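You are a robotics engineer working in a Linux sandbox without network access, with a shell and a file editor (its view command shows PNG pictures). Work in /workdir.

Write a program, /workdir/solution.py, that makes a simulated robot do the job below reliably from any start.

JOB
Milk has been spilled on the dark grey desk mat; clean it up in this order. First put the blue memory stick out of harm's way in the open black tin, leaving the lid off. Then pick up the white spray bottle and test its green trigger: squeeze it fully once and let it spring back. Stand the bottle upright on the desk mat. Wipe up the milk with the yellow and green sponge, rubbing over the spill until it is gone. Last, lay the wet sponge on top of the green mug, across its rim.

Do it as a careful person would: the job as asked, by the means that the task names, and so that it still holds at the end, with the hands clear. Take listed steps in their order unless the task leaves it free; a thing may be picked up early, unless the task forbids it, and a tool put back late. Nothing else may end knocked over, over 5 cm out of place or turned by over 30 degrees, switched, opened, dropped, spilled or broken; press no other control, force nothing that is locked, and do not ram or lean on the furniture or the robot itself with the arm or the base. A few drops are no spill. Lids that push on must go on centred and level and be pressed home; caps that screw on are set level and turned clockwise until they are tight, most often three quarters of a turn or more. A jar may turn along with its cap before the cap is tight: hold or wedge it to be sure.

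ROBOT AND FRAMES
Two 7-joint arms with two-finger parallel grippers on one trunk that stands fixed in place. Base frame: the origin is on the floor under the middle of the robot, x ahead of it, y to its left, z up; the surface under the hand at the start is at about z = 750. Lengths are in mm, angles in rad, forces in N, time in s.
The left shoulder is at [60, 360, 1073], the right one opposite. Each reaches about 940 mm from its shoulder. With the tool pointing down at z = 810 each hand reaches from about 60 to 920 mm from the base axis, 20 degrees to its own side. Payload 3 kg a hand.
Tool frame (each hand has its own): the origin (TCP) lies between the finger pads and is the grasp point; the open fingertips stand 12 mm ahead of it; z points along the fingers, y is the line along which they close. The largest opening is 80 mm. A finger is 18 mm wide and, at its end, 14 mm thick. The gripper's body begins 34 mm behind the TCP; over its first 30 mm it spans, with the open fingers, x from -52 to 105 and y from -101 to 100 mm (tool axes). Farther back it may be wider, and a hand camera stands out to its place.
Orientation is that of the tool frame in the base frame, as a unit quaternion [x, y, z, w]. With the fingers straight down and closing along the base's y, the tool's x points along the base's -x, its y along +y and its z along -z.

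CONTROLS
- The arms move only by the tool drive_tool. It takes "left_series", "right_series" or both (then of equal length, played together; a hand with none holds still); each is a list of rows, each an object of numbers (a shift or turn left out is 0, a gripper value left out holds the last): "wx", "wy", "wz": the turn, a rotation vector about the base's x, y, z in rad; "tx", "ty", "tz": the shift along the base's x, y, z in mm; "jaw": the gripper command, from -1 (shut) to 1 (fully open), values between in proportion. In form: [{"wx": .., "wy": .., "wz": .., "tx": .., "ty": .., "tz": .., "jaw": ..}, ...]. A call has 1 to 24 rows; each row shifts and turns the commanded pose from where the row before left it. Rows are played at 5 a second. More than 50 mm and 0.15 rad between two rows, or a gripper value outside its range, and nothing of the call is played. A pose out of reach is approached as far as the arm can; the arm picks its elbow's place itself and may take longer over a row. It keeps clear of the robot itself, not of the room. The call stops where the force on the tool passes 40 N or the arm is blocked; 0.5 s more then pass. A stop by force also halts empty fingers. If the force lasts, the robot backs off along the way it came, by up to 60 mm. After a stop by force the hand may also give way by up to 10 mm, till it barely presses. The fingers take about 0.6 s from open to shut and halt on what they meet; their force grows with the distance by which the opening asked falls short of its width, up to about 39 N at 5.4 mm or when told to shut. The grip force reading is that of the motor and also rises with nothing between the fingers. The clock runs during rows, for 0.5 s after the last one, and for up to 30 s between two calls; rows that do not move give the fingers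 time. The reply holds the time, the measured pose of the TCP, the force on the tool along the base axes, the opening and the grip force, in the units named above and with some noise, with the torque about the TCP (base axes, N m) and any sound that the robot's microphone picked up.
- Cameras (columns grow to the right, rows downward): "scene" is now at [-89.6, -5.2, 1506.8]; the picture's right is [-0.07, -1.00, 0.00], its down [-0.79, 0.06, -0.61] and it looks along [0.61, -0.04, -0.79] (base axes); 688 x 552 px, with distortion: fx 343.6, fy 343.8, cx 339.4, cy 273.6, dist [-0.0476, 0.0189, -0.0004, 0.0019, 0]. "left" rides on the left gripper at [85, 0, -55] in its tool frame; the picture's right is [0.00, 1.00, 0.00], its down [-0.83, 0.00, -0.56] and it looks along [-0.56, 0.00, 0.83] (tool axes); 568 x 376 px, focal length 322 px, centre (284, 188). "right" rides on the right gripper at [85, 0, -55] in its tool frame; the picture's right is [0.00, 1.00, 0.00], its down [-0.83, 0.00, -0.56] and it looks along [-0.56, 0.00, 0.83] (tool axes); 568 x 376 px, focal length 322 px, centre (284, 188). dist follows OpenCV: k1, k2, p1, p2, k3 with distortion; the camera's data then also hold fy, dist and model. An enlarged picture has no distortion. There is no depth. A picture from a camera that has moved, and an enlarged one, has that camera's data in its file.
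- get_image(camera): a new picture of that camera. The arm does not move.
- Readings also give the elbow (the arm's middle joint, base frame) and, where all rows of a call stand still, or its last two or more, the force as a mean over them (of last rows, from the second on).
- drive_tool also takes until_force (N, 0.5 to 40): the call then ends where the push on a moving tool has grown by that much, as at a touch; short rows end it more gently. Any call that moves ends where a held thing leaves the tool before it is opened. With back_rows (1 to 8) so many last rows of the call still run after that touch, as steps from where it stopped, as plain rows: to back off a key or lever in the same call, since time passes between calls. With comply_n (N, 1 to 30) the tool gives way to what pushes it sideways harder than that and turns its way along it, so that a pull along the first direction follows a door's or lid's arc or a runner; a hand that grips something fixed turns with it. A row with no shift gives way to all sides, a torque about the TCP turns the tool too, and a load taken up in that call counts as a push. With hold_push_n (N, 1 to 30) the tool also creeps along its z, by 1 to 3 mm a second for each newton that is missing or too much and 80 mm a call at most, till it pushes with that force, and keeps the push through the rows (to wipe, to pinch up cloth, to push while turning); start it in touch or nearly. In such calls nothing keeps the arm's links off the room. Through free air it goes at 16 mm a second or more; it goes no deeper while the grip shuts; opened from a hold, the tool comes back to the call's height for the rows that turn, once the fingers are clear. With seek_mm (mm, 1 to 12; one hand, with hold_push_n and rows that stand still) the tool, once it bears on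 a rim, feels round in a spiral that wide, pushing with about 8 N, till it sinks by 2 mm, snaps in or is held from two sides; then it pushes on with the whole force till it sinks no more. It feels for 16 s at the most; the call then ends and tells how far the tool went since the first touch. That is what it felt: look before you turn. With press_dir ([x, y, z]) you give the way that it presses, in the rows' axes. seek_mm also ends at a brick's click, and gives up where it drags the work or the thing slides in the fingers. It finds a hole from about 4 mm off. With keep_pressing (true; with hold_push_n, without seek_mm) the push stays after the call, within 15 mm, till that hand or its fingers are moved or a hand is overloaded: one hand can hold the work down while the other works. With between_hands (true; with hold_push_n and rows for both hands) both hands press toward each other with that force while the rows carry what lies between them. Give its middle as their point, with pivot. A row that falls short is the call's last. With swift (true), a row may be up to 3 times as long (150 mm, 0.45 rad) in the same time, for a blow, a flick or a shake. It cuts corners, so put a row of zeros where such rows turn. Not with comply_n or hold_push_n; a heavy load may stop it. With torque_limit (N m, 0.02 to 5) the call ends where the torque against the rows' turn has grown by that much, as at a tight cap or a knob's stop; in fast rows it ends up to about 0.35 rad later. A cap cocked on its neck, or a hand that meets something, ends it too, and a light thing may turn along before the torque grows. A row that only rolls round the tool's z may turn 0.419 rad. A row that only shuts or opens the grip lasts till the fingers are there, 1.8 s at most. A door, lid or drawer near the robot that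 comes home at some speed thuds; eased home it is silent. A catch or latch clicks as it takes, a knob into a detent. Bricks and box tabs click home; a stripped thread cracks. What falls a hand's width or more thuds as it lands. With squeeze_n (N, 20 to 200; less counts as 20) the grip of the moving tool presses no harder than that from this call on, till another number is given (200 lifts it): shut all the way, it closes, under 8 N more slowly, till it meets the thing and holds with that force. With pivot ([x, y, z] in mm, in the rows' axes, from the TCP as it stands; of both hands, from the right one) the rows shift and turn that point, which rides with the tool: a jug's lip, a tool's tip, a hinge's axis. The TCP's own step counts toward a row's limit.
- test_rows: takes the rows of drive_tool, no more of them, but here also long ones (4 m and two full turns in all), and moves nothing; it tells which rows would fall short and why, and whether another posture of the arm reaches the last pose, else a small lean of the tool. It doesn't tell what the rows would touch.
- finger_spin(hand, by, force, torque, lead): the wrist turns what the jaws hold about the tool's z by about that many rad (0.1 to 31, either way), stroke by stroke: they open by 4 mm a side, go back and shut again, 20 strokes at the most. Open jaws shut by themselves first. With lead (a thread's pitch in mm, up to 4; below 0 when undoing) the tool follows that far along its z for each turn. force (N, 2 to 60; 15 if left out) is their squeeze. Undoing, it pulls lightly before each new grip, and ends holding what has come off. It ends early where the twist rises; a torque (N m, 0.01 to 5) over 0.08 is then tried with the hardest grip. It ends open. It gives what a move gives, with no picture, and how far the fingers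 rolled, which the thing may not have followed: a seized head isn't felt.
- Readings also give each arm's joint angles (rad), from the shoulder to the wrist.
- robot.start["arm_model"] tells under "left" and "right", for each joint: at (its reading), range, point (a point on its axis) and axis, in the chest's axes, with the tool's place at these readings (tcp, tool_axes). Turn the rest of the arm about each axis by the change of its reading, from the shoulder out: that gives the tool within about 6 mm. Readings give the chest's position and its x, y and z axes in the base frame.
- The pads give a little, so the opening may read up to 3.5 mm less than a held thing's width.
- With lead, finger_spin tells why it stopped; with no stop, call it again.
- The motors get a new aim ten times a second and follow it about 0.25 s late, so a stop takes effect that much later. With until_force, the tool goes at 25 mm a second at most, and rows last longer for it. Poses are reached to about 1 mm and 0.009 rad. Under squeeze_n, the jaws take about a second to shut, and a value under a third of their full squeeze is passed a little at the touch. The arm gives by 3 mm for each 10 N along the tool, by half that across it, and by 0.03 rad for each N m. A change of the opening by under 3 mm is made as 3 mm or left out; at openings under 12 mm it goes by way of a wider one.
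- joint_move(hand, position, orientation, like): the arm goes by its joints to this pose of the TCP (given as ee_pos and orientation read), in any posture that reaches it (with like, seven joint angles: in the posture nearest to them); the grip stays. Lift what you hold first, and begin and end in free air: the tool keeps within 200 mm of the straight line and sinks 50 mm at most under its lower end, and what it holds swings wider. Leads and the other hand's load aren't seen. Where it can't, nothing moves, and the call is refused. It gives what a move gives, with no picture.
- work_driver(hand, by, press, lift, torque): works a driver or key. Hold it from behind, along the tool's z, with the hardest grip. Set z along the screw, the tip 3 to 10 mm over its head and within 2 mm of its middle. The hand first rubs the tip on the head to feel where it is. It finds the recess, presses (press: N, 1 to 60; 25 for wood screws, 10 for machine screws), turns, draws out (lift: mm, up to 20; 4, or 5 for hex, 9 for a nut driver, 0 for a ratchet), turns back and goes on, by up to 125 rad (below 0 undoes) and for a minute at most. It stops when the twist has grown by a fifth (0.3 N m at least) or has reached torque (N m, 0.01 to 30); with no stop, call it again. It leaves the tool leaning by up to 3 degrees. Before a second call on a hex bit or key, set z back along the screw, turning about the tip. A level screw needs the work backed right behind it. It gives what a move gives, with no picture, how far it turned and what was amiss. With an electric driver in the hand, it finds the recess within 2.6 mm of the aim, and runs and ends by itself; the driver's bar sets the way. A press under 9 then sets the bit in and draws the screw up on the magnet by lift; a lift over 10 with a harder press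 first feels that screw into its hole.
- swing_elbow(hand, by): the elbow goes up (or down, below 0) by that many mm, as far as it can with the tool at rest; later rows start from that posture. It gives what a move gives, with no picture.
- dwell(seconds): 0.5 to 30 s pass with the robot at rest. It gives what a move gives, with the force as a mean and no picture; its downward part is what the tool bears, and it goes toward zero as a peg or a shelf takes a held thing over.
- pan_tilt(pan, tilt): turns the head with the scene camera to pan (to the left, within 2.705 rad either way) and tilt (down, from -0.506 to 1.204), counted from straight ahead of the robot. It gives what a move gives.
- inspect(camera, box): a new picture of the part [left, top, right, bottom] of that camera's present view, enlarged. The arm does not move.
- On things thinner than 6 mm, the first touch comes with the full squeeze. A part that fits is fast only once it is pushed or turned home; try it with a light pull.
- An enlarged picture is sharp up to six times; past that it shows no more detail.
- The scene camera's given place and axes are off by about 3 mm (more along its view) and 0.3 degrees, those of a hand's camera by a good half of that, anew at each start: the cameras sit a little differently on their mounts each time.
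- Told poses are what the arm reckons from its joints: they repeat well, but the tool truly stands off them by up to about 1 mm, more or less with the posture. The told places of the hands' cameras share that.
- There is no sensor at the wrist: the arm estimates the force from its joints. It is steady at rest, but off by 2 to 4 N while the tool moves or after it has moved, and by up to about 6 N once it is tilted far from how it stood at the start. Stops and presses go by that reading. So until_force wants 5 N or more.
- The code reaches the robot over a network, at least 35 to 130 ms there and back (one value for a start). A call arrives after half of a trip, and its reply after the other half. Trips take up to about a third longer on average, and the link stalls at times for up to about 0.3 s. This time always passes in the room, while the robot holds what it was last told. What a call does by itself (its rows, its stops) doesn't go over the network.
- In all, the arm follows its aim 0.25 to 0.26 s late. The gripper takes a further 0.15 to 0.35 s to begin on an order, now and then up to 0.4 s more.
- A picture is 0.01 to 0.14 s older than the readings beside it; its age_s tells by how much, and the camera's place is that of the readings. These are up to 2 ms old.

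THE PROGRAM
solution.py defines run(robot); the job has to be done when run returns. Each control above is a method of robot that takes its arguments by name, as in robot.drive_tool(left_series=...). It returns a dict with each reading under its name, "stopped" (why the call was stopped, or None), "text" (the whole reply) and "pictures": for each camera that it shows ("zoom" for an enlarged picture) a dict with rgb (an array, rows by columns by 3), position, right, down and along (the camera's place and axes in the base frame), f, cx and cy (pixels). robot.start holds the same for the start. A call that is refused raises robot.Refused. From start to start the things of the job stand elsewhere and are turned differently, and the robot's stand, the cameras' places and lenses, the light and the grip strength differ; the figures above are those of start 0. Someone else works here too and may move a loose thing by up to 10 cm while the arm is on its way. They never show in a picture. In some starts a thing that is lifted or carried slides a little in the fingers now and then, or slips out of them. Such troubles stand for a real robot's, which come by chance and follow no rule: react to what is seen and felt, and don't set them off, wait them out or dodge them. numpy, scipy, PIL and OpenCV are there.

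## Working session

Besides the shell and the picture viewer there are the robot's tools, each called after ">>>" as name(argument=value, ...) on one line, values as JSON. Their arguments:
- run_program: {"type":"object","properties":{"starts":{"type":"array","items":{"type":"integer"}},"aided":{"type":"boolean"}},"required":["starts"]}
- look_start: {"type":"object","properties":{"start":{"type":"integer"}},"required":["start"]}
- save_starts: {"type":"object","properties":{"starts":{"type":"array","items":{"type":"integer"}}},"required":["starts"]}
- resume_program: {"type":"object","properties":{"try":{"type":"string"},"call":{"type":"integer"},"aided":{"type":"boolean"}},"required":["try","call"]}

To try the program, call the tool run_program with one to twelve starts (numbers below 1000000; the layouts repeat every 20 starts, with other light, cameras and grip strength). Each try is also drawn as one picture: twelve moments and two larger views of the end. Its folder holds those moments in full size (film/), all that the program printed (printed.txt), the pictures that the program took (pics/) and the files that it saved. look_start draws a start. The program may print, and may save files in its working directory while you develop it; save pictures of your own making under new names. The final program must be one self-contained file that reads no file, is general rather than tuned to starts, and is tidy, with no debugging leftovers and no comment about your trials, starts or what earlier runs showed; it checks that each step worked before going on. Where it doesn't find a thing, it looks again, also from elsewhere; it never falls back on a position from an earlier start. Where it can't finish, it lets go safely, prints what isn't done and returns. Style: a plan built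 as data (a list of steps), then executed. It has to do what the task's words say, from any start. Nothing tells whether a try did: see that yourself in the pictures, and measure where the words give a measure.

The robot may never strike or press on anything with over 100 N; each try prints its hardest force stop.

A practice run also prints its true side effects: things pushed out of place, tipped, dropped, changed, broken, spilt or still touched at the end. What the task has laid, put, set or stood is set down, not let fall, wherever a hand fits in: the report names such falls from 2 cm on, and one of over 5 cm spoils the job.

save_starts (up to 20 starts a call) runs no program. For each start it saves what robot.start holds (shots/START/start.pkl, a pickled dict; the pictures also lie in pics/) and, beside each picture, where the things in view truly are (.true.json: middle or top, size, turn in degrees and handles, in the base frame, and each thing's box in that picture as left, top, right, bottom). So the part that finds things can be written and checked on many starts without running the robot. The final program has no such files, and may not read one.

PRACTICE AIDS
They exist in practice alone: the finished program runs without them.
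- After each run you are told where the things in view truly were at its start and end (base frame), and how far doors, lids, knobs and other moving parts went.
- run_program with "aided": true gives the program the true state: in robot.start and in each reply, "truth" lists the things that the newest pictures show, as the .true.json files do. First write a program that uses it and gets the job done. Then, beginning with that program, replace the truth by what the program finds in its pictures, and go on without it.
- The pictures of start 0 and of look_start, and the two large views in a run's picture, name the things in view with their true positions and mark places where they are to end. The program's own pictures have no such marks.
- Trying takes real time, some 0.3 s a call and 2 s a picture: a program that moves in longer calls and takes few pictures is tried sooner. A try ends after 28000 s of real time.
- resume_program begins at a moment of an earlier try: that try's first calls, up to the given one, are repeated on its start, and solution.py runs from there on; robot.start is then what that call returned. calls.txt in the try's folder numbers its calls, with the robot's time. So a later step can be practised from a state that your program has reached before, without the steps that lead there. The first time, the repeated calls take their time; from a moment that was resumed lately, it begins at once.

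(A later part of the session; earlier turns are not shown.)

```bash
cd /workdir && cat t4.py && cat tab.py && python tab.py && cat solution.py
```

```text
from arm import *
from dev import *
import json,time
def truth(s):
    T={}
    for t in json.load(open(f'shots/{s}/pics/000_scene.true.json'))['things']: T.setdefault(t['name'],t)
    return T
def world(T):
    o=np.r_[np.array(T['desk mat']['centre'][:2])-(554,64),0]
    W={'wall':span(o+(380,-1200,0),o+(1300,-844,2000)),'shelf':span(o+(772,-685,0),o+(1300,900,910)),'screen':span(o+(779,-900,1005),o+(1300,900,1400)),
       'pole':span(o+(870,-850,0),o+(1300,-680,1100)),'plug':span(o+(645,-648,750),o+(765,-618,880))}
    b=T['spray bottle'];a=np.radians(b['yaw']+180);c=np.array(b['centre'][:2]);d=np.array([np.cos(a),np.sin(a)])
    W['body']=box([*(c-2.5*d),815],(106,58,130),a);W['sh']=box([*(c-2.5*d),900],(80,48,40),a);W['head']=box([*(c+6*d),970],(102,34,102),a)
    m=T['mug'];a=np.radians(m['yaw']);W['mug']=box(m['centre'],m['size'],a)
    return W
def tilt(R,pitch,roll): return R@Rot.from_euler('yx',[pitch,roll],degrees=True).as_matrix()
if __name__=='__main__':
  for s in range(20):
    T=truth(s);W=world(T);names=list(W)
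    for what in ('memory stick','tin'):
        t0=time.time()
        t=T[what];p=np.r_[t['centre'][:2],765]
        yaw=np.radians(t['yaw']+(90 if what!='tin' else 0))
        C=[(f,dy,pi,ro) for f in (0,1) for dy in ((0,) if what!='tin' else (0,-20,20)) for pi in (0,-10,10,-20,20) for ro in (0,-10,10)]
        R=np.array([tilt(down(yaw+f*np.pi+np.radians(dy)),pi,ro) for f,dy,pi,ro in C]);P=np.tile(p,(len(C),1))
        q,ok=postures('right',P,R)
        g=gaps('right',q,W.values(),finger_spheres(30))
        c=np.where(ok,g.min(-1),-999)
        def best(sel):
            cc=np.where(np.array([sel(*x) for x in C])[:,None],c,-999);i,j=np.unravel_index(cc.argmax(),c.shape)
            return f'{c[i,j]:.0f} {C[i]} q3={q[i,j,2]:.2f} q7={q[i,j,6]:.1f} {names[g[i,j].argmin()]}'
        print(s,what[:3],'| upright',best(lambda f,dy,pi,ro:dy==pi==ro==0),'| pitch',best(lambda f,dy,pi,ro:dy==ro==0),'| any',best(lambda *a:True),f'{time.time()-t0:.1f}')
import json,pickle,glob
for s in range(20):
    t=json.load(open(f'shots/{s}/pics/000_scene.true.json'))['things']
    d=pickle.load(open(f'shots/{s}/start.pkl','rb'))
    print('---',s,'L',d['left_ee_pos'],'R',d['right_ee_pos'],d['head pan, tilt'],d['pictures']['scene']['position'],d['pictures']['scene']['f'],d['pictures']['scene']['rgb'].shape,d['pictures']['right']['f'])
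    for x in t:
        if 'key' in x['name']: continue
        print('   ',x['name'],x['centre'],x.get('size'),x.get('yaw'),x.get('tilt'),x.get('handles',''),x.get('corners',''))
--- 0 L [603.6, -39.9, 1098.8] R [192.3, -758.3, 1047.5] [-0.07, 0.916] [ -89.6   -5.2 1506.8] 343.6 (552, 688, 3) 321.5
    memory stick [648.0, -717.0, 754.0] [18.0, 8.0, 56.0] 165.0 90  
    tin [450.0, -616.0, 758.0] [94.0, 59.0, 17.0] -18.0 0  
    spray bottle [493.0, -474.0, 885.0] [111.0, 58.0, 270.0] 167.0 0  
    spray bottle trigger [529.0, -482.0, 975.0] None None None [[536.0, -483.0, 970.0]] 
    desk mat [554.0, 64.0, 752.0] [880.0, 380.0, 4.0] -90.0 0  
    sponge [600.0, -330.0, 770.0] None None None  [[630.0, -375.0, 757.0], [630.0, -285.0, 757.0], [570.0, -285.0, 757.0], [570.0, -375.0, 771.0]]
    mug [648.0, -465.0, 797.0] [116.0, 78.0, 95.0] 97.0 0 [[641.0, -412.0, 805.0]] 
    tablet [835.0, 95.0, 1000.0] [257.0, 91.0, 183.0] -90.0 0  
    curved monitor [881.0, 104.0, 1142.0] [1053.0, 204.0, 469.0] -90.0 0  
    battery pack [240.0, -920.0, 785.0] [38.0, 21.0, 70.0] 173.0 0  
--- 1 L [407.9, -42.9, 1093.5] R [192.7, -758.3, 1065.2] [-0.159, 1.021] [ -96.5  -10.9 1499.3] 273.1 (552, 688, 3) 321.5
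    memory stick [698.0, -717.0, 754.0] [18.0, 8.0, 56.0] 165.0 90  
    tin [551.0, -604.0, 758.0] [94.0, 59.0, 17.0] -30.0 0  
    spray bottle [470.0, -476.0, 885.0] [111.0, 58.0, 270.0] 106.0 0  
    spray bottle trigger [480.0, -512.0, 975.0] None None None [[482.0, -518.0, 970.0]] 
    desk mat [604.0, 64.0, 752.0] [880.0, 380.0, 4.0] -90.0 0  
    sponge [650.0, -330.0, 770.0] None None None  [[680.0, -375.0, 757.0], [680.0, -285.0, 757.0], [620.0, -285.0, 757.0], [620.0, -375.0, 771.0]]
    mug [599.0, -459.0, 797.0] [116.0, 78.0, 95.0] -177.0 0 [[546.0, -461.0, 805.0]] 
    battery pack [135.0, -935.0, 785.0] [38.0, 21.0, 70.0] 166.0 0  
    battery pack [290.0, -920.0, 785.0] [38.0, 21.0, 70.0] 173.0 0  
    battery pack [235.0, -975.0, 785.0] [38.0, 21.0, 70.0] -156.0 0  
    memory stick [60.0, -944.0, 754.0] [18.0, 8.0, 56.0] -20.0 90  
    solid state drive [-70.0, -894.0, 808.0] [70.0, 7.0, 100.0] 180.0 0  
--- 2 L [483.7, -39.5, 1035.0] R [422.6, -543.3, 1043.2] [-0.063, 1.019] [ -95.6   -4.3 1499.5] 374.4 (552, 688, 3) 321.5
    memory stick [648.0, -667.0, 754.0] [18.0, 8.0, 56.0] 165.0 90  
    tin [489.0, -516.0, 758.0] [94.0, 59.0, 17.0] 32.0 0  
    spray bottle [384.0, -406.0, 885.0] [111.0, 58.0, 270.0] 97.0 0  
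    spray bottle trigger [389.0, -443.0, 975.0] None None None [[389.0, -450.0, 970.0]] 
    desk mat [554.0, 114.0, 752.0] [880.0, 380.0, 4.0] -90.0 0  
    sponge [600.0, -280.0, 770.0] None None None  [[630.0, -325.0, 757.0], [630.0, -235.0, 757.0], [570.0, -235.0, 757.0], [570.0, -325.0, 771.0]]
    mug [645.0, -415.0, 797.0] [116.0, 78.0, 95.0] -82.0 0 [[652.0, -468.0, 805.0]] 
    left mouse button [561.0, -157.0, 781.0] None None None [[568.0, -153.0, 782.0]] 
--- 3 L [407.3, -54.7, 1093.6] R [370.5, -541.1, 1099.9] [-0.098, 0.922] [ -90.1   -7.2 1506.4] 367.2 (552, 688, 3) 321.5
    memory stick [748.0, -667.0, 754.0] [18.0, 8.0, 56.0] 165.0 90  
    tin [591.0, -737.0, 758.0] [94.0, 59.0, 17.0] 120.0 0  
    spray bottle [543.0, -479.0, 885.0] [111.0, 58.0, 270.0] -30.0 0  
    spray bottle trigger [511.0, -460.0, 975.0] None None None [[505.0, -457.0, 970.0]] 
    desk mat [654.0, 114.0, 752.0] [880.0, 380.0, 4.0] -90.0 0  
    sponge [700.0, -280.0, 770.0] None None None  [[730.0, -325.0, 757.0], [730.0, -235.0, 757.0], [670.0, -235.0, 757.0], [670.0, -325.0, 771.0]]
    mug [729.0, -391.0, 797.0] [116.0, 78.0, 95.0] -172.0 0 [[676.0, -398.0, 805.0]] 
    computer mouse [626.0, -167.0, 774.0] [81.0, 124.0, 40.0] -88.0 0  
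    left mouse button [661.0, -157.0, 781.0] None None None [[668.0, -153.0, 782.0]] 
    mouse wheel [662.0, -171.0, 782.0] None None None  
    tin lid [510.0, -730.0, 751.0] [96.0, 61.0, 3.0] -90.0 0  
    right mouse button [662.0, -185.0, 779.0] None None None [[669.0, -188.0, 780.0]] 
--- 4 L [405.9, -60.1, 1085.4] R [382.7, -535.5, 1050.2] [-0.098, 0.967] [ -92.7   -6.9 1503.1] 316.7 (552, 688, 3) 321.5
    memory stick [698.0, -667.0, 754.0] [18.0, 8.0, 56.0] 165.0 90  
    tin [493.0, -601.0, 758.0] [94.0, 59.0, 17.0] -2.0 0  
    spray bottle [471.0, -468.0, 885.0] [111.0, 58.0, 270.0] -96.0 0  
    spray bottle trigger [475.0, -431.0, 975.0] None None None [[476.0, -424.0, 970.0]] 
    desk mat [604.0, 114.0, 752.0] [880.0, 380.0, 4.0] -90.0 0  
    sponge [650.0, -280.0, 770.0] None None None  [[680.0, -325.0, 757.0], [680.0, -235.0, 757.0], [620.0, -235.0, 757.0], [620.0, -325.0, 771.0]]
    mug [682.0, -466.0, 797.0] [116.0, 78.0, 95.0] -170.0 0 [[630.0, -475.0, 805.0]] 
    tin lid [460.0, -730.0, 751.0] [96.0, 61.0, 3.0] -90.0 0  
    computer mouse [576.0, -167.0, 774.0] [81.0, 124.0, 40.0] -88.0 0  
    left mouse button [611.0, -157.0, 781.0] None None None [[618.0, -153.0, 782.0]] 
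    mouse wheel [612.0, -171.0, 782.0] None None None  
    right mouse button [612.0, -185.0, 779.0] None None None [[619.0, -188.0, 780.0]] 
--- 5 L [408.1, -43.9, 1060.8] R [192.0, -759.1, 1049.4] [0.014, 0.92] [-8.9600e+01  1.1000e+00  1.5065e+03] 289.6 (552, 688, 3) 321.5
    memory stick [698.0, -667.0, 754.0] [18.0, 8.0, 56.0] 165.0 90  
    tin [519.0, -532.0, 758.0] [94.0, 59.0, 17.0] 71.0 0  
    spray bottle [537.0, -400.0, 885.0] [111.0, 58.0, 270.0] 0.0 0  
    spray bottle trigger [501.0, -400.0, 975.0] None None None [[494.0, -400.0, 970.0]] 
    desk mat [604.0, 114.0, 752.0] [880.0, 380.0, 4.0] -90.0 0  
    sponge [650.0, -280.0, 770.0] None None None  [[680.0, -325.0, 757.0], [680.0, -235.0, 757.0], [620.0, -235.0, 757.0], [620.0, -325.0, 771.0]]
    mug [705.0, -424.0, 797.0] [116.0, 78.0, 95.0] -162.0 0 [[654.0, -440.0, 805.0]] 
    battery pack [135.0, -885.0, 785.0] [38.0, 21.0, 70.0] 166.0 0  
    battery pack [290.0, -870.0, 785.0] [38.0, 21.0, 70.0] 173.0 0  
    battery pack [235.0, -925.0, 785.0] [38.0, 21.0, 70.0] -156.0 0  
    computer mouse [576.0, -167.0, 774.0] [81.0, 124.0, 40.0] -88.0 0  
    left mouse button [611.0, -157.0, 781.0] None None None [[618.0, -153.0, 782.0]] 
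    mouse wheel [612.0, -171.0, 782.0] None None None  
--- 6 L [483.9, -33.4, 1093.1] R [361.4, -423.1, 1042.0] [-0.012, 0.761] [-8.160e+01 -1.000e+00  1.519e+03] 330.7 (552, 688, 3) 321.5
    memory stick [598.0, -667.0, 754.0] [18.0, 8.0, 56.0] 165.0 90  
    tin [416.0, -572.0, 758.0] [94.0, 59.0, 17.0] -61.0 0  
    spray bottle [376.0, -438.0, 885.0] [111.0, 58.0, 270.0] 5.0 0  
    spray bottle trigger [340.0, -442.0, 975.0] None None None [[333.0, -442.0, 970.0]] 
    desk mat [504.0, 114.0, 752.0] [880.0, 380.0, 4.0] -90.0 0  
    sponge [550.0, -280.0, 770.0] None None None  [[580.0, -325.0, 757.0], [580.0, -235.0, 757.0], [520.0, -235.0, 757.0], [520.0, -325.0, 771.0]]
    mug [594.0, -407.0, 797.0] [116.0, 78.0, 95.0] 164.0 0 [[542.0, -393.0, 805.0]] 
--- 7 L [332.7, -43.8, 1124.5] R [462.4, -523.5, 1065.2] [-0.124, 0.918] [ -90.1   -9.2 1506.6] 319.6 (552, 688, 3) 321.5
    memory stick [598.0, -717.0, 754.0] [18.0, 8.0, 56.0] 165.0 90  
    tin [428.0, -633.0, 758.0] [94.0, 59.0, 17.0] 57.0 0  
    spray bottle [458.0, -468.0, 885.0] [111.0, 58.0, 270.0] 49.0 0  
    spray bottle trigger [434.0, -495.0, 975.0] None None None [[430.0, -501.0, 970.0]] 
    desk mat [504.0, 64.0, 752.0] [880.0, 380.0, 4.0] -90.0 0  
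    sponge [550.0, -330.0, 770.0] None None None  [[580.0, -375.0, 757.0], [580.0, -285.0, 757.0], [520.0, -285.0, 757.0], [520.0, -375.0, 771.0]]
    mug [617.0, -522.0, 797.0] [116.0, 78.0, 95.0] -87.0 0 [[620.0, -575.0, 805.0]] 
    tablet plug [607.0, -637.0, 781.0] [16.0, 8.0, 35.0] -167.0 0  
    drive plug [654.0, -626.0, 781.0] [16.0, 8.0, 35.0] -167.0 0  
    usb hub [617.0, -635.0, 762.0] [114.0, 44.0, 24.0] -167.0 0  
    memory stick [551.0, -703.0, 754.0] [18.0, 8.0, 56.0] 172.0 90  
    drive cord [762.0, -577.0, 846.0] None None None  [[889.0, -524.0, 844.0], [890.0, -515.0, 848.0], [654.0, -627.0, 818.0], [654.0, -627.0, 818.0]]
    tablet cord [727.0, -359.0, 832.0] None None None  [[767.0, -35.0, 996.0], [767.0, -35.0, 996.0], [607.0, -637.0, 807.0], [690.0, -640.0, 870.0]]
    network dongle [540.0, -761.0, 758.0] [62.0, 22.0, 16.0] -38.0 0  
--- 8 L [404.7, -67.1, 1090.0] R [413.8, -493.6, 1059.8] [-0.017, 0.956] [-9.1700e+01 -1.2000e+00  1.5039e+03] 349.0 (552, 688, 3) 321.5
    memory stick [648.0, -667.0, 754.0] [18.0, 8.0, 56.0] 165.0 90  
    tin [496.0, -575.0, 758.0] [94.0, 59.0, 17.0] -146.0 0  
    spray bottle [474.0, -431.0, 885.0] [111.0, 58.0, 270.0] -20.0 0  
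    spray bottle trigger [439.0, -419.0, 975.0] None None None [[433.0, -416.0, 970.0]] 
    desk mat [554.0, 114.0, 752.0] [880.0, 380.0, 4.0] -90.0 0  
    sponge [600.0, -280.0, 770.0] None None None  [[630.0, -325.0, 757.0], [630.0, -235.0, 757.0], [570.0, -235.0, 757.0], [570.0, -325.0, 771.0]]
    mug [666.0, -423.0, 797.0] [116.0, 78.0, 95.0] 90.0 0 [[666.0, -369.0, 805.0]] 
    left mouse button [561.0, -157.0, 781.0] None None None [[568.0, -153.0, 782.0]] 
    computer mouse [526.0, -167.0, 774.0] [81.0, 124.0, 40.0] -88.0 0  
    mouse wheel [562.0, -171.0, 782.0] None None None  
    right mouse button [562.0, -185.0, 779.0] None None None [[569.0, -188.0, 780.0]] 
    tablet plug [657.0, -587.0, 781.0] [16.0, 8.0, 35.0] -167.0 0  
--- 9 L [572.7, -7.6, 1060.8] R [192.6, -758.1, 1060.7] [-0.129, 0.824] [ -85.2  -10.2 1514. ] 298.0 (552, 688, 3) 321.5
    memory stick [648.0, -717.0, 754.0] [18.0, 8.0, 56.0] 165.0 90  
    tin [510.0, -786.0, 758.0] [94.0, 59.0, 17.0] 87.0 0  
    spray bottle [455.0, -566.0, 885.0] [111.0, 58.0, 270.0] 171.0 0  
    spray bottle trigger [492.0, -572.0, 975.0] None None None [[498.0, -573.0, 970.0]] 
    desk mat [554.0, 64.0, 752.0] [880.0, 380.0, 4.0] -90.0 0  
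    sponge [600.0, -330.0, 770.0] None None None  [[630.0, -375.0, 757.0], [630.0, -285.0, 757.0], [570.0, -285.0, 757.0], [570.0, -375.0, 771.0]]
    mug [627.0, -522.0, 797.0] [116.0, 78.0, 95.0] 5.0 0 [[680.0, -517.0, 805.0]] 
    tablet [834.0, 95.0, 1000.0] [257.0, 91.0, 183.0] -90.0 0  
--- 10 L [483.2, -45.8, 1037.8] R [373.6, -511.7, 1022.7] [-0.024, 0.822] [ -84.4   -2.  1514.1] 325.8 (552, 688, 3) 321.5
    memory stick [648.0, -667.0, 754.0] [18.0, 8.0, 56.0] 165.0 90  
    tin [461.0, -532.0, 758.0] [94.0, 59.0, 17.0] 139.0 0  
    spray bottle [464.0, -405.0, 885.0] [111.0, 58.0, 270.0] -36.0 0  
    spray bottle trigger [434.0, -383.0, 975.0] None None None [[429.0, -379.0, 970.0]] 
    desk mat [554.0, 114.0, 752.0] [880.0, 380.0, 4.0] -90.0 0  
    sponge [600.0, -280.0, 770.0] None None None  [[630.0, -325.0, 757.0], [630.0, -235.0, 757.0], [570.0, -235.0, 757.0], [570.0, -325.0, 771.0]]
    mug [609.0, -463.0, 797.0] [116.0, 78.0, 95.0] 79.0 0 [[620.0, -411.0, 805.0]] 
    left mouse button [561.0, -157.0, 781.0] None None None [[568.0, -153.0, 782.0]] 
    mouse wheel [562.0, -171.0, 782.0] None None None  
--- 11 L [475.9, -93.1, 1030.4] R [284.7, -434.8, 1127.2] [-0.033, 0.813] [ -84.    -2.7 1514.8] 343.2 (552, 688, 3) 321.5
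    memory stick [648.0, -667.0, 754.0] [18.0, 8.0, 56.0] 165.0 90  
    tin [499.0, -561.0, 758.0] [94.0, 59.0, 17.0] -25.0 0  
    spray bottle [427.0, -412.0, 885.0] [111.0, 58.0, 270.0] 26.0 0  
    spray bottle trigger [394.0, -428.0, 975.0] None None None [[388.0, -431.0, 970.0]] 
    desk mat [554.0, 114.0, 752.0] [880.0, 380.0, 4.0] -90.0 0  
    sponge [600.0, -280.0, 770.0] None None None  [[630.0, -325.0, 757.0], [630.0, -235.0, 757.0], [570.0, -235.0, 757.0], [570.0, -325.0, 771.0]]
    mug [629.0, -398.0, 797.0] [116.0, 78.0, 95.0] 18.0 0 [[680.0, -381.0, 805.0]] 
    left mouse button [561.0, -157.0, 781.0] None None None [[568.0, -153.0, 782.0]] 
    mouse wheel [562.0, -171.0, 782.0] None None None  
    computer mouse [526.0, -167.0, 774.0] [81.0, 124.0, 40.0] -88.0 0  
    right mouse button [562.0, -185.0, 779.0] None None None [[569.0, -188.0, 780.0]] 
--- 12 L [408.4, -47.5, 1077.6] R [386.1, -411.0, 1095.4] [-0.058, 0.925] [ -89.9   -4.2 1506.2] 331.0 (552, 688, 3) 321.5
    memory stick [648.0, -667.0, 754.0] [18.0, 8.0, 56.0] 165.0 90  
    tin [517.0, -624.0, 758.0] [94.0, 59.0, 17.0] 23.0 0  
    spray bottle [482.0, -442.0, 885.0] [111.0, 58.0, 270.0] 131.0 0  
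    spray bottle trigger [506.0, -469.0, 975.0] None None None [[510.0, -475.0, 970.0]] 
    desk mat [554.0, 114.0, 752.0] [880.0, 380.0, 4.0] -90.0 0  
    sponge [600.0, -280.0, 770.0] None None None  [[630.0, -325.0, 757.0], [630.0, -235.0, 757.0], [570.0, -235.0, 757.0], [570.0, -325.0, 771.0]]
    mug [665.0, -413.0, 797.0] [116.0, 78.0, 95.0] 10.0 0 [[717.0, -403.0, 805.0]] 
    left mouse button [561.0, -157.0, 781.0] None None None [[568.0, -153.0, 782.0]] 
    computer mouse [526.0, -167.0, 774.0] [81.0, 124.0, 40.0] -88.0 0  
    mouse wheel [562.0, -171.0, 782.0] None None None  
    right mouse button [562.0, -185.0, 779.0] None None None [[569.0, -188.0, 780.0]] 
--- 13 L [525.4, -106.4, 1021.1] R [419.8, -512.7, 1112.0] [-0.014, 0.932] [-9.0200e+01 -1.1000e+00  1.5057e+03] 281.7 (552, 688, 3) 321.5
    memory stick [648.0, -667.0, 754.0] [18.0, 8.0, 56.0] 165.0 90  
    tin [414.0, -581.0, 758.0] [94.0, 59.0, 17.0] 99.0 0  
    spray bottle [510.0, -488.0, 885.0] [111.0, 58.0, 270.0] -109.0 0  
    spray bottle trigger [522.0, -453.0, 975.0] None None None [[524.0, -446.0, 970.0]] 
    desk mat [554.0, 114.0, 752.0] [880.0, 380.0, 4.0] -90.0 0  
    sponge [600.0, -280.0, 770.0] None None None  [[630.0, -325.0, 757.0], [630.0, -235.0, 757.0], [570.0, -235.0, 757.0], [570.0, -325.0, 771.0]]
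    mug [647.0, -470.0, 797.0] [116.0, 78.0, 95.0] 175.0 0 [[594.0, -466.0, 805.0]] 
    left mouse button [561.0, -157.0, 781.0] None None None [[568.0, -153.0, 782.0]] 
    mouse wheel [562.0, -171.0, 782.0] None None None  
    right mouse button [562.0, -185.0, 779.0] None None None [[569.0, -188.0, 780.0]] 
    computer mouse [526.0, -167.0, 774.0] [81.0, 124.0, 40.0] -88.0 0  
--- 14 L [408.9, -34.8, 1060.5] R [368.6, -563.6, 1035.2] [-0.005, 0.908] [-8.8900e+01 -4.0000e-01  1.5076e+03] 332.2 (552, 688, 3) 321.5
    memory stick [648.0, -667.0, 754.0] [18.0, 8.0, 56.0] 165.0 90  
    tin [486.0, -589.0, 758.0] [94.0, 59.0, 17.0] -22.0 0  
    spray bottle [518.0, -414.0, 885.0] [111.0, 58.0, 270.0] 103.0 0  
    spray bottle trigger [526.0, -450.0, 975.0] None None None [[528.0, -457.0, 970.0]] 
    desk mat [554.0, 114.0, 752.0] [880.0, 380.0, 4.0] -90.0 0  
    sponge [600.0, -280.0, 770.0] None None None  [[630.0, -325.0, 757.0], [630.0, -235.0, 757.0], [570.0, -235.0, 757.0], [570.0, -325.0, 771.0]]
    mug [644.0, -424.0, 797.0] [116.0, 78.0, 95.0] 4.0 0 [[697.0, -421.0, 805.0]] 
    tin lid [410.0, -730.0, 751.0] [96.0, 61.0, 3.0] -90.0 0  
    left mouse button [561.0, -157.0, 781.0] None None None [[568.0, -153.0, 782.0]] 
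    computer mouse [526.0, -167.0, 774.0] [81.0, 124.0, 40.0] -88.0 0  
    mouse wheel [562.0, -171.0, 782.0] None None None  
--- 15 L [409.0, -34.3, 1088.6] R [419.3, -436.3, 1095.0] [-0.035, 0.803] [ -83.6   -2.8 1515.6] 322.1 (552, 688, 3) 321.5
    memory stick [648.0, -667.0, 754.0] [18.0, 8.0, 56.0] 165.0 90  
    tin [518.0, -590.0, 758.0] [94.0, 59.0, 17.0] -154.0 0  
    spray bottle [423.0, -422.0, 885.0] [111.0, 58.0, 270.0] 26.0 0  
    spray bottle trigger [390.0, -438.0, 975.0] None None None [[384.0, -441.0, 970.0]] 
    desk mat [554.0, 114.0, 752.0] [880.0, 380.0, 4.0] -90.0 0  
    sponge [600.0, -280.0, 770.0] None None None  [[630.0, -325.0, 757.0], [630.0, -235.0, 757.0], [570.0, -235.0, 757.0], [570.0, -325.0, 771.0]]
    mug [632.0, -422.0, 797.0] [116.0, 78.0, 95.0] -87.0 0 [[634.0, -475.0, 805.0]] 
    left mouse button [561.0, -157.0, 781.0] None None None [[568.0, -153.0, 782.0]] 
    computer mouse [526.0, -167.0, 774.0] [81.0, 124.0, 40.0] -88.0 0  
    mouse wheel [562.0, -171.0, 782.0] None None None  
--- 16 L [407.0, -54.2, 1070.0] R [437.0, -452.5, 1059.3] [-0.052, 0.935] [ -90.6   -3.8 1505.3] 298.8 (552, 688, 3) 321.5
    memory stick [648.0, -667.0, 754.0] [18.0, 8.0, 56.0] 165.0 90  
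    tin [434.0, -626.0, 758.0] [94.0, 59.0, 17.0] 43.0 0  
    spray bottle [437.0, -471.0, 885.0] [111.0, 58.0, 270.0] -53.0 0  
    spray bottle trigger [415.0, -442.0, 975.0] None None None [[411.0, -436.0, 970.0]] 
    desk mat [554.0, 114.0, 752.0] [880.0, 380.0, 4.0] -90.0 0  
    sponge [600.0, -280.0, 770.0] None None None  [[630.0, -325.0, 757.0], [630.0, -235.0, 757.0], [570.0, -235.0, 757.0], [570.0, -325.0, 771.0]]
    mug [650.0, -445.0, 797.0] [116.0, 78.0, 95.0] -176.0 0 [[597.0, -449.0, 805.0]] 
    left mouse button [561.0, -157.0, 781.0] None None None [[568.0, -153.0, 782.0]] 
    computer mouse [526.0, -167.0, 774.0] [81.0, 124.0, 40.0] -88.0 0  
    mouse wheel [562.0, -171.0, 782.0] None None None  
    right mouse button [562.0, -185.0, 779.0] None None None [[569.0, -188.0, 780.0]] 
--- 17 L [334.2, -33.2, 1122.2] R [413.9, -512.6, 1106.5] [-0.093, 1.011] [ -95.2   -6.4 1500.1] 327.1 (552, 688, 3) 321.5
    memory stick [698.0, -717.0, 754.0] [18.0, 8.0, 56.0] 165.0 90  
    tin [566.0, -594.0, 758.0] [94.0, 59.0, 17.0] 29.0 0  
    spray bottle [496.0, -457.0, 885.0] [111.0, 58.0, 270.0] 118.0 0  
    spray bottle trigger [513.0, -490.0, 975.0] None None None [[516.0, -496.0, 970.0]] 
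    desk mat [604.0, 64.0, 752.0] [880.0, 380.0, 4.0] -90.0 0  
    sponge [650.0, -330.0, 770.0] None None None  [[680.0, -375.0, 757.0], [680.0, -285.0, 757.0], [620.0, -285.0, 757.0], [620.0, -375.0, 771.0]]
    mug [686.0, -448.0, 797.0] [116.0, 78.0, 95.0] -164.0 0 [[634.0, -463.0, 805.0]] 
    tin lid [460.0, -780.0, 751.0] [96.0, 61.0, 3.0] -90.0 0  
--- 18 L [407.8, -48.1, 1092.5] R [376.9, -556.4, 1066.9] [-0.124, 0.89] [ -88.6   -9.3 1508.8] 298.4 (552, 688, 3) 321.5
    memory stick [698.0, -717.0, 754.0] [18.0, 8.0, 56.0] 165.0 90  
    tin [483.0, -666.0, 758.0] [94.0, 59.0, 17.0] -31.0 0  
    spray bottle [518.0, -490.0, 885.0] [111.0, 58.0, 270.0] -162.0 0  
    spray bottle trigger [553.0, -479.0, 975.0] None None None [[560.0, -477.0, 970.0]] 
    desk mat [604.0, 64.0, 752.0] [880.0, 380.0, 4.0] -90.0 0  
    sponge [650.0, -330.0, 770.0] None None None  [[680.0, -375.0, 757.0], [680.0, -285.0, 757.0], [620.0, -285.0, 757.0], [620.0, -375.0, 771.0]]
    mug [678.0, -509.0, 797.0] [116.0, 78.0, 95.0] 1.0 0 [[731.0, -508.0, 805.0]] 
    tin lid [460.0, -780.0, 751.0] [96.0, 61.0, 3.0] -90.0 0  
    computer mouse [576.0, -217.0, 774.0] [81.0, 124.0, 40.0] -88.0 0  
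    left mouse button [611.0, -207.0, 781.0] None None None [[618.0, -203.0, 782.0]] 
--- 19 L [484.5, -24.6, 1086.1] R [327.9, -435.3, 1111.8] [-0.061, 1.051] [ -97.7   -4.  1497.3] 279.4 (552, 688, 3) 321.5
    memory stick [598.0, -667.0, 754.0] [18.0, 8.0, 56.0] 165.0 90  
    tin [370.0, -539.0, 758.0] [94.0, 59.0, 17.0] -172.0 0  
    spray bottle [456.0, -431.0, 885.0] [111.0, 58.0, 270.0] 46.0 0  
    spray bottle trigger [431.0, -457.0, 975.0] None None None [[426.0, -462.0, 970.0]] 
    desk mat [504.0, 114.0, 752.0] [880.0, 380.0, 4.0] -90.0 0  
    sponge [550.0, -280.0, 770.0] None None None  [[580.0, -325.0, 757.0], [580.0, -235.0, 757.0], [520.0, -235.0, 757.0], [520.0, -325.0, 771.0]]
    mug [604.0, -482.0, 797.0] [116.0, 78.0, 95.0] -6.0 0 [[657.0, -488.0, 805.0]] 
import sys,os
sys.path.insert(0,'/workdir')
from dev import *
from arm import *
def run(robot):
    b=B(robot)
    def go(p,R=None,**k):
        for i in range(6):
            r=b.move('right',p,R,**k)
            if not r['stopped']: break
    b.call('pan_tilt',pan=-0.45,tilt=0.85)
    b.move('left',[480,250,1100])
    R=down(np.pi/2)
    q,ok=postures('right',np.array([[600,-330,950.]]),R[None],np.array([0.]))
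    b.move('right',[500,-330,1100])
    b.jm('right',q[0,0])
    b.move('right',[600,-330,778],R,step=30)
    b.jaw('right',32,3); b.call('dwell',seconds=1); b.show('right'); b.pic('right'); b.tr('sponge')
    go([600,-330,830],R,step=20); b.pic('right'); b.tr('sponge')
    for k in range(7):
        go([452,-345,960],R); b.pic('right'); b.tr('sponge')
        go([452,-322,800],R)
        go([452,-322,774.5-0.4*k],R,step=10)
        rows=([{'tx':15}]*2+[{'tx':-15}]*4+[{'tx':15}]*2)*2
        r=b.call('drive_tool',right_series=rows+[{}]*3); b.show('right','RUB')
        go([452,-322,800],R)
    go([452,-345,960],R); b.pic('right'); b.tr('sponge')
```

View /workdir/start0/pics/000_scene.png

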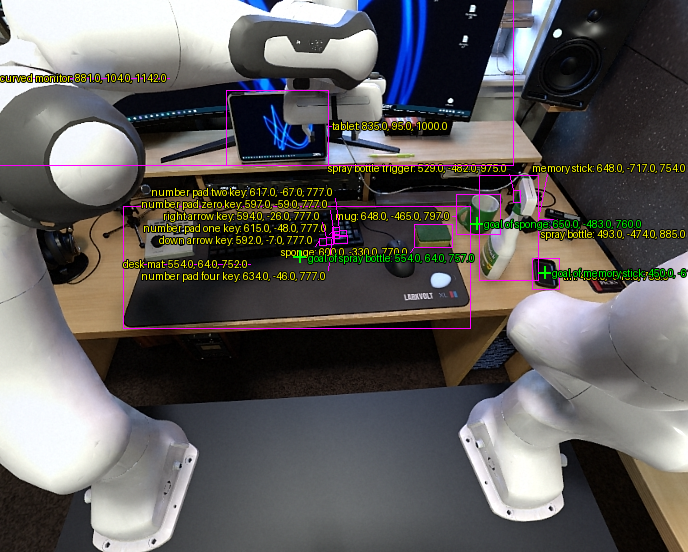

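```bash
cd /workdir && cat runs/010_start0/calls.txt | head -20; ls runs/010_start0/pics | head; cat runs/010_start0/pics/*_right.json | head -30; cat shots/0/pics/000_scene.true.json | head -c 1800; grep -n "jm\|move" runs/00[4-9]*/printed.txt | head -20 | cut -c1-260
```

```text
1 1.2 s pan_tilt
2 6.4 s joint_move
3 7.6 s drive_tool
4 10.1 s drive_tool
5 10.2 s get_image
6 11.3 s drive_tool
7 11.4 s get_image
8 13.0 s drive_tool
9 13.1 s get_image
10 14.4 s drive_tool
11 15.5 s dwell
12 15.6 s get_image
13 19.8 s drive_tool
14 19.8 s get_image
15 20.6 s drive_tool
16 20.7 s get_image
17 21.9 s drive_tool
18 21.9 s get_image
19 23.5 s drive_tool
20 23.6 s get_image
065_scene.json
065_scene.png
075_right.json
075_right.png
077_right.json
077_right.png
079_right.json
079_right.png
087_right.json
087_right.png
{"position": [599.5, -246.1, 836.2], "right": [1.0, 0.0011, 0.0034], "down": [-0.0009, -0.8283, 0.5602], "along": [0.0034, -0.5602, -0.8283], "f": 321.5, "cx": 284.0, "cy": 188.0, "age_s": 0.04}{"position": [599.6, -246.2, 885.2], "right": [1.0, 0.0011, 0.0036], "down": [-0.0011, -0.8283, 0.5602], "along": [0.0036, -0.5602, -0.8283], "f": 321.5, "cx": 284.0, "cy": 188.0, "age_s": 0.021}{"position": [451.7, -261.0, 1015.6], "right": [1.0, 0.0016, -0.0036], "down": [0.0034, -0.8259, 0.5638], "along": [-0.0021, -0.5638, -0.8259], "f": 321.5, "cx": 284.0, "cy": 188.0, "age_s": 0.027}{"position": [451.5, -260.9, 1015.9], "right": [1.0, 0.003, 0.0047], "down": [-0.0002, -0.8254, 0.5646], "along": [0.0056, -0.5646, -0.8253], "f": 321.5, "cx": 284.0, "cy": 188.0, "age_s": 0.024}{"position": [452.4, -261.4, 1016.2], "right": [1.0, -0.0054, 0.0016], "down": [-0.0054, -0.827, 0.5622], "along": [-0.0017, -0.5622, -0.827], "f": 321.5, "cx": 284.0, "cy": 188.0, "age_s": 0.028}{"position":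 [452.3, -260.5, 1015.8], "right": [1.0, 0.0009, 0.0018], "down": [-0.0003, -0.8293, 0.5588], "along": [0.002, -0.5588, -0.8293], "f": 321.5, "cx": 284.0, "cy": 188.0, "age_s": 0.014}{"position": [450.9, -260.5, 1016.2], "right": [1.0, 0.0001, 0.0036], "down": [-0.0021, -0.8265, 0.5629], "along": [0.003, -0.5629, -0.8265], "f": 321.5, "cx": 284.0, "cy": 188.0, "age_s": 0.02}{"position": [451.7, -260.1, 1014.9], "right": [1.0, 0.0023, -0.001], "down": [0.0024, -0.8233, 0.5676], "along": [0.0005, -0.5676, -0.8233], "f": 321.5, "cx": 284.0, "cy": 188.0, "age_s": 0.024}{"position": [451.0, -261.5, 1015.7], "right": [1.0, 0.0029, 0.0052], "down": [-0.0005, -0.8271, 0.5621], "along": [0.0058, -0.5621, -0.8271], "f": 321.5, "cx": 284.0, "cy": 188.0, "age_s": 0.027}{"position": [451.1, -260.6, 1015.8], "right": [1.0, 0.0016, 0.0], "down": [0.0012, -0.8277, 0.5612], "along": [0.0009, -0.5612, -0.8277], "f": 321.5, "cx": 284.0, "cy": 188.0, "age_s": 0.036}{"time_s": 0.0, "things": [{"name": "memory stick", "centre": [648.0, -717.0, 754.0], "size": [18.0, 8.0, 56.0], "yaw": 165.0, "tilt": 90, "foot_top_z": [750.0, 758.0], "box": [538, 219, 557, 227]}, {"name": "tin", "centre": [450.0, -616.0, 758.0], "size": [94.0, 59.0, 17.0], "yaw": -18.0, "tilt": 0, "foot_top_z": [750.0, 767.0], "box": [532, 258, 559, 289]}, {"name": "spray bottle", "centre": [493.0, -474.0, 885.0], "size": [111.0, 58.0, 270.0], "yaw": 167.0, "tilt": 0, "foot_top_z": [750.0, 1020.0], "box": [479, 175, 538, 280]}, {"name": "spray bottle trigger", "centre": [529.0, -482.0, 975.0], "handles": [[536.0, -483.0, 970.0]], "moves": "turns", "axis": [0.22, 0.98, 0.0], "pivot": [525.0, -481.0, 998.0], "now": -0.0, "shut_open": [0.0, 20.0], "box": [513, 190, 520, 202]}, {"name": "desk mat", "centre": [554.0, 64.0, 752.0],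 "size": [880.0, 380.0, 4.0], "yaw": -90.0, "tilt": 0, "foot_top_z": [750.0, 754.0], "box": [123, 206, 470, 328]}, {"name": "sponge", "centre": [600.0, -330.0, 770.0], "corners": [[630.0, -375.0, 757.0], [630.0, -285.0, 757.0], [570.0, -285.0, 757.0], [570.0, -375.0, 771.0]], "top_z": 786.0, "box": [414, 224, 452, 247]}, {"name": "mug", "centre": [648.0, -465.0, 797.0], "size": [116.0, 78.0, 95.0], "yaw": 97.0, "tilt": 0, "foot_top_z": [750.0, 845.0], "handles": [[641.0, -412.0, 805.0]], "box": [456, 194, 500, 234]}, {"name": "tablet", "centre": [835.0, 95.0, 1000.0], "size": [257.0, 91.0, 183.0], "yaw": -90.0, "tilt": 0, "foot_top_z": [908.0, 1091.0], "box": [226, 90, 328, 165]}, {"name": "curved monitor", "centre": [881.0, 104.0, 1142.0], "size": [1053.0, 204.0, 469.0], "yaw": -90.0, "tilt": 0, "foot_top_z": [908.0, 1377.0], "box": [-15, -10, 513, 165]}, {"name": "battery pack", "centre": [240.0, -920.0, 785.0], "size": [38.0, 21.0, 70.0], "yawruns/004_start0/printed.txt:2:move right t 2.7 [250.3, -700.4, 1129.4] [0.0, 1.0, -0.001, -0.001] F [-1.3, 0.0, -0.7] T [0.06, -0.07, -0.02] w 80.0 0.1 q [-0.941, -0.531, -0.103, 2.44, -0.058, 1.23, -1.009] el [-0.0, -293.0, 1387.1] None
runs/004_start0/printed.txt:24:move right t 4.5 [449.9, -679.8, 1130.5] [0.0, 1.0, 0.0, -0.002] F [-1.1, -2.3, 0.1] T [0.26, -0.07, -0.01] w 80.0 0.1 q [-0.773, -0.168, 0.08, 2.103, 0.012, 1.206, -0.696] el [85.1, -374.9, 1398.1] None
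runs/004_start0/printed.txt:25:move right t 6.0 [599.7, -680.0, 1129.9] [0.0, 1.0, 0.0, -0.002] F [0.1, -1.0, -1.2] T [0.11, -0.06, 0.07] w 80.0 0.1 q [-0.667, 0.218, 0.147, 1.634, -0.035, 1.295, -0.513] el [184.0, -442.0, 1364.0] None
runs/004_start0/printed.txt:26:move right t 8.1 [501.0, -649.5, 1130.3] [-0.003, 0.924, 0.001, 0.383] F [-0.9, -0.5, -3.5] T [0.04, -0.42, 0.05] w 80.0 0.0 q [-0.665, -0.321, 0.035, 2.452, 0.977, 0.545, -1.377] el [45.0, -345.1, 1399.0] None
runs/004_start0/printed.txt:27:move right t 10.5 [500.2, -500.5, 1129.4] [0.066, 0.831, -0.246, 0.494] F [-1.2, -0.5, -4.8] T [-0.18, -0.33, 0.21] w 80.0 0.0 q [-1.145, -0.737, 1.002, 2.543, 2.587, 0.056, -2.325] el [49.0, -167.9, 1336.9] None
runs/004_start0/printed.txt:28:move right t 14.1 [349.5, -649.3, 1131.0] [-0.001, 1.0, 0.0, 0.002] F [0.2, -0.7, 0.4] T [0.18, 0.01, -0.11] w 80.0 0.0 q [-1.524, -0.586, 0.621, 2.374, 0.346, 1.279, -1.093] el [101.9, -239.2, 1373.2] None
runs/004_start0/printed.txt:29:move left t 18.1 [480.2, 0.5, 1100.6] [0.617, 0.614, -0.346, 0.35] F [1.2, 3.1, -0.6] T [-0.02, 0.09, 0.0] w 80.0 0.1 q [0.44, -0.148, 0.089, 2.351, 1.372, 0.864, -1.983] el [87.9, 339.1, 1398.0] None
runs/004_start0/printed.txt:30:move left t 20.2 [500.2, -200.2, 1050.0] [0.614, 0.617, -0.35, 0.345] F [1.4, 4.7, -0.7] T [-0.19, 0.11, -0.07] w 80.0 0.1 q [0.616, 0.332, 0.253, 1.888, 1.447, 0.552, -1.916] el [194.0, 240.0, 1346.2] None
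runs/004_start0/printed.txt:31:move left t 21.9 [540.5, -299.7, 979.9] [0.671, 0.55, -0.385, 0.316] F [-0.2, 4.7, 0.0] T [-0.09, 0.07, 0.18] w 80.0 0.2 q [0.679, 0.771, 0.234, 1.391, 1.211, 0.691, -1.847] el [264.1, 171.0, 1244.0] None
runs/005_start0/printed.txt:1:move left t 4.4 [400.2, 249.6, 1099.6] [0.0, 1.0, 0.0, 0.0] F [0.5, -0.7, 0.2] T [-0.03, 0.03, -0.01] w 80.0 0.1 q [0.346, -0.62, -0.028, 2.587, -0.019, 1.176, 0.33] el [-48.9, 402.1, 1377.8] None
runs/005_start0/printed.txt:2:move right t 6.2 [299.7, -599.5, 1130.0] [0.001, 1.0, -0.002, -0.001] F [0.0, -2.6, 0.1] T [0.23, -0.17, 0.01] w 80.0 0.0 q [-0.857, -0.703, 0.061, 2.562, 0.038, 1.281, -0.82] el [-28.9, -250.0, 1366.9] None
runs/005_start0/printed.txt:3:move right t 8.9 [449.8, -249.6, 1099.3] [0.0, 1.0, -0.001, -0.001] F [-0.6, -1.3, -1.8] T [0.07, -0.1, 0.14] w 80.0 0.0 q [-0.581, -0.641, 0.744, 2.44, 0.44, 1.237, -0.099] el [-26.0, -235.9, 1362.9] None
runs/005_start0/printed.txt:4:move right t 10.2 [449.3, -249.9, 950.9] [0.0, 1.0, 0.0, -0.001] F [-1.4, -1.7, 1.3] T [0.31, -0.12, 0.08] w 80.0 0.1 q [-0.656, -0.389, 0.974, 2.656, 0.468, 0.771, -0.07] el [41.0, -259.0, 1383.0] None
runs/005_start0/printed.txt:5:move left t 14.8 [450.0, 101.4, 949.9] [0.6, 0.603, -0.372, 0.371] F [1.0, 5.2, 0.1] T [-0.1, 0.12, -0.01] w 80.0 0.0 q [1.854, -1.065, -1.634, 2.724, 0.243, 0.169, -1.728] el [217.1, 605.0, 1222.0] None
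runs/005_start0/printed.txt:7:move left t 17.9 [449.9, -49.1, 919.4] [0.624, 0.623, -0.333, 0.334] F [0.5, 3.7, -0.2] T [-0.13, 0.16, 0.09] w 80.0 0.0 q [2.496, -0.988, -1.798, 2.489, 0.309, -0.115, -1.581] el [327.1, 461.1, 1232.0] None
runs/005_start0/printed.txt:8:move right t 21.5 [449.8, -250.4, 951.1] [0.705, 0.709, -0.002, 0.001] F [0.2, -1.0, 0.0] T [0.21, 0.05, 0.07] w 20.3 0.1 q [-0.909, -0.614, 1.229, 2.625, 0.754, 0.909, 1.288] el [23.2, -185.8, 1346.9] None
runs/005_start0/printed.txt:10:move right t 26.3 [450.1, -250.2, 950.8] [0.0, 1.0, 0.002, -0.003] F [0.7, -1.9, 0.4] T [0.23, 0.09, 0.07] w 0.0 27.8 q [-0.653, -0.382, 0.965, 2.655, 0.463, 0.773, -0.066] el [41.9, -261.0, 1384.0] None
runs/005_start0/printed.txt:11:move right t 29.6 [449.7, -249.8, 951.3] [-0.707, 0.707, 0.001, 0.002] F [-0.9, -1.1, 0.3] T [0.21, -0.1, 0.08] w 0.0 27.4 q [-0.38, -0.295, 0.682, 2.672, 0.288, 0.721, -1.506] el [51.0, -300.2, 1393.9] None
runs/007_start0/printed.txt:1:jm left t 6.4 [457.2, 120.1, 1001.3] [-0.5, -0.5, 0.5, -0.5] F [0.0, 5.3, -0.9] T [0.03, 0.17, 0.02] w 80.0 0.1 q [0.175, 0.082, -0.086, 2.58, 1.653, 1.538, -2.662] el [167.2, 348.0, 1380.8] None
runs/007_start0/printed.txt:2:move right t 7.6 [250.2, -699.2, 1099.3] [0.0, 1.0, -0.001, -0.001] F [-1.4, -1.8, 1.0] T [0.14, -0.15, -0.12] w 80.0 0.1 q [-0.942, -0.517, -0.105, 2.506, -0.059, 1.148, -1.009] el [3.0, -296.1, 1388.0] None
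```

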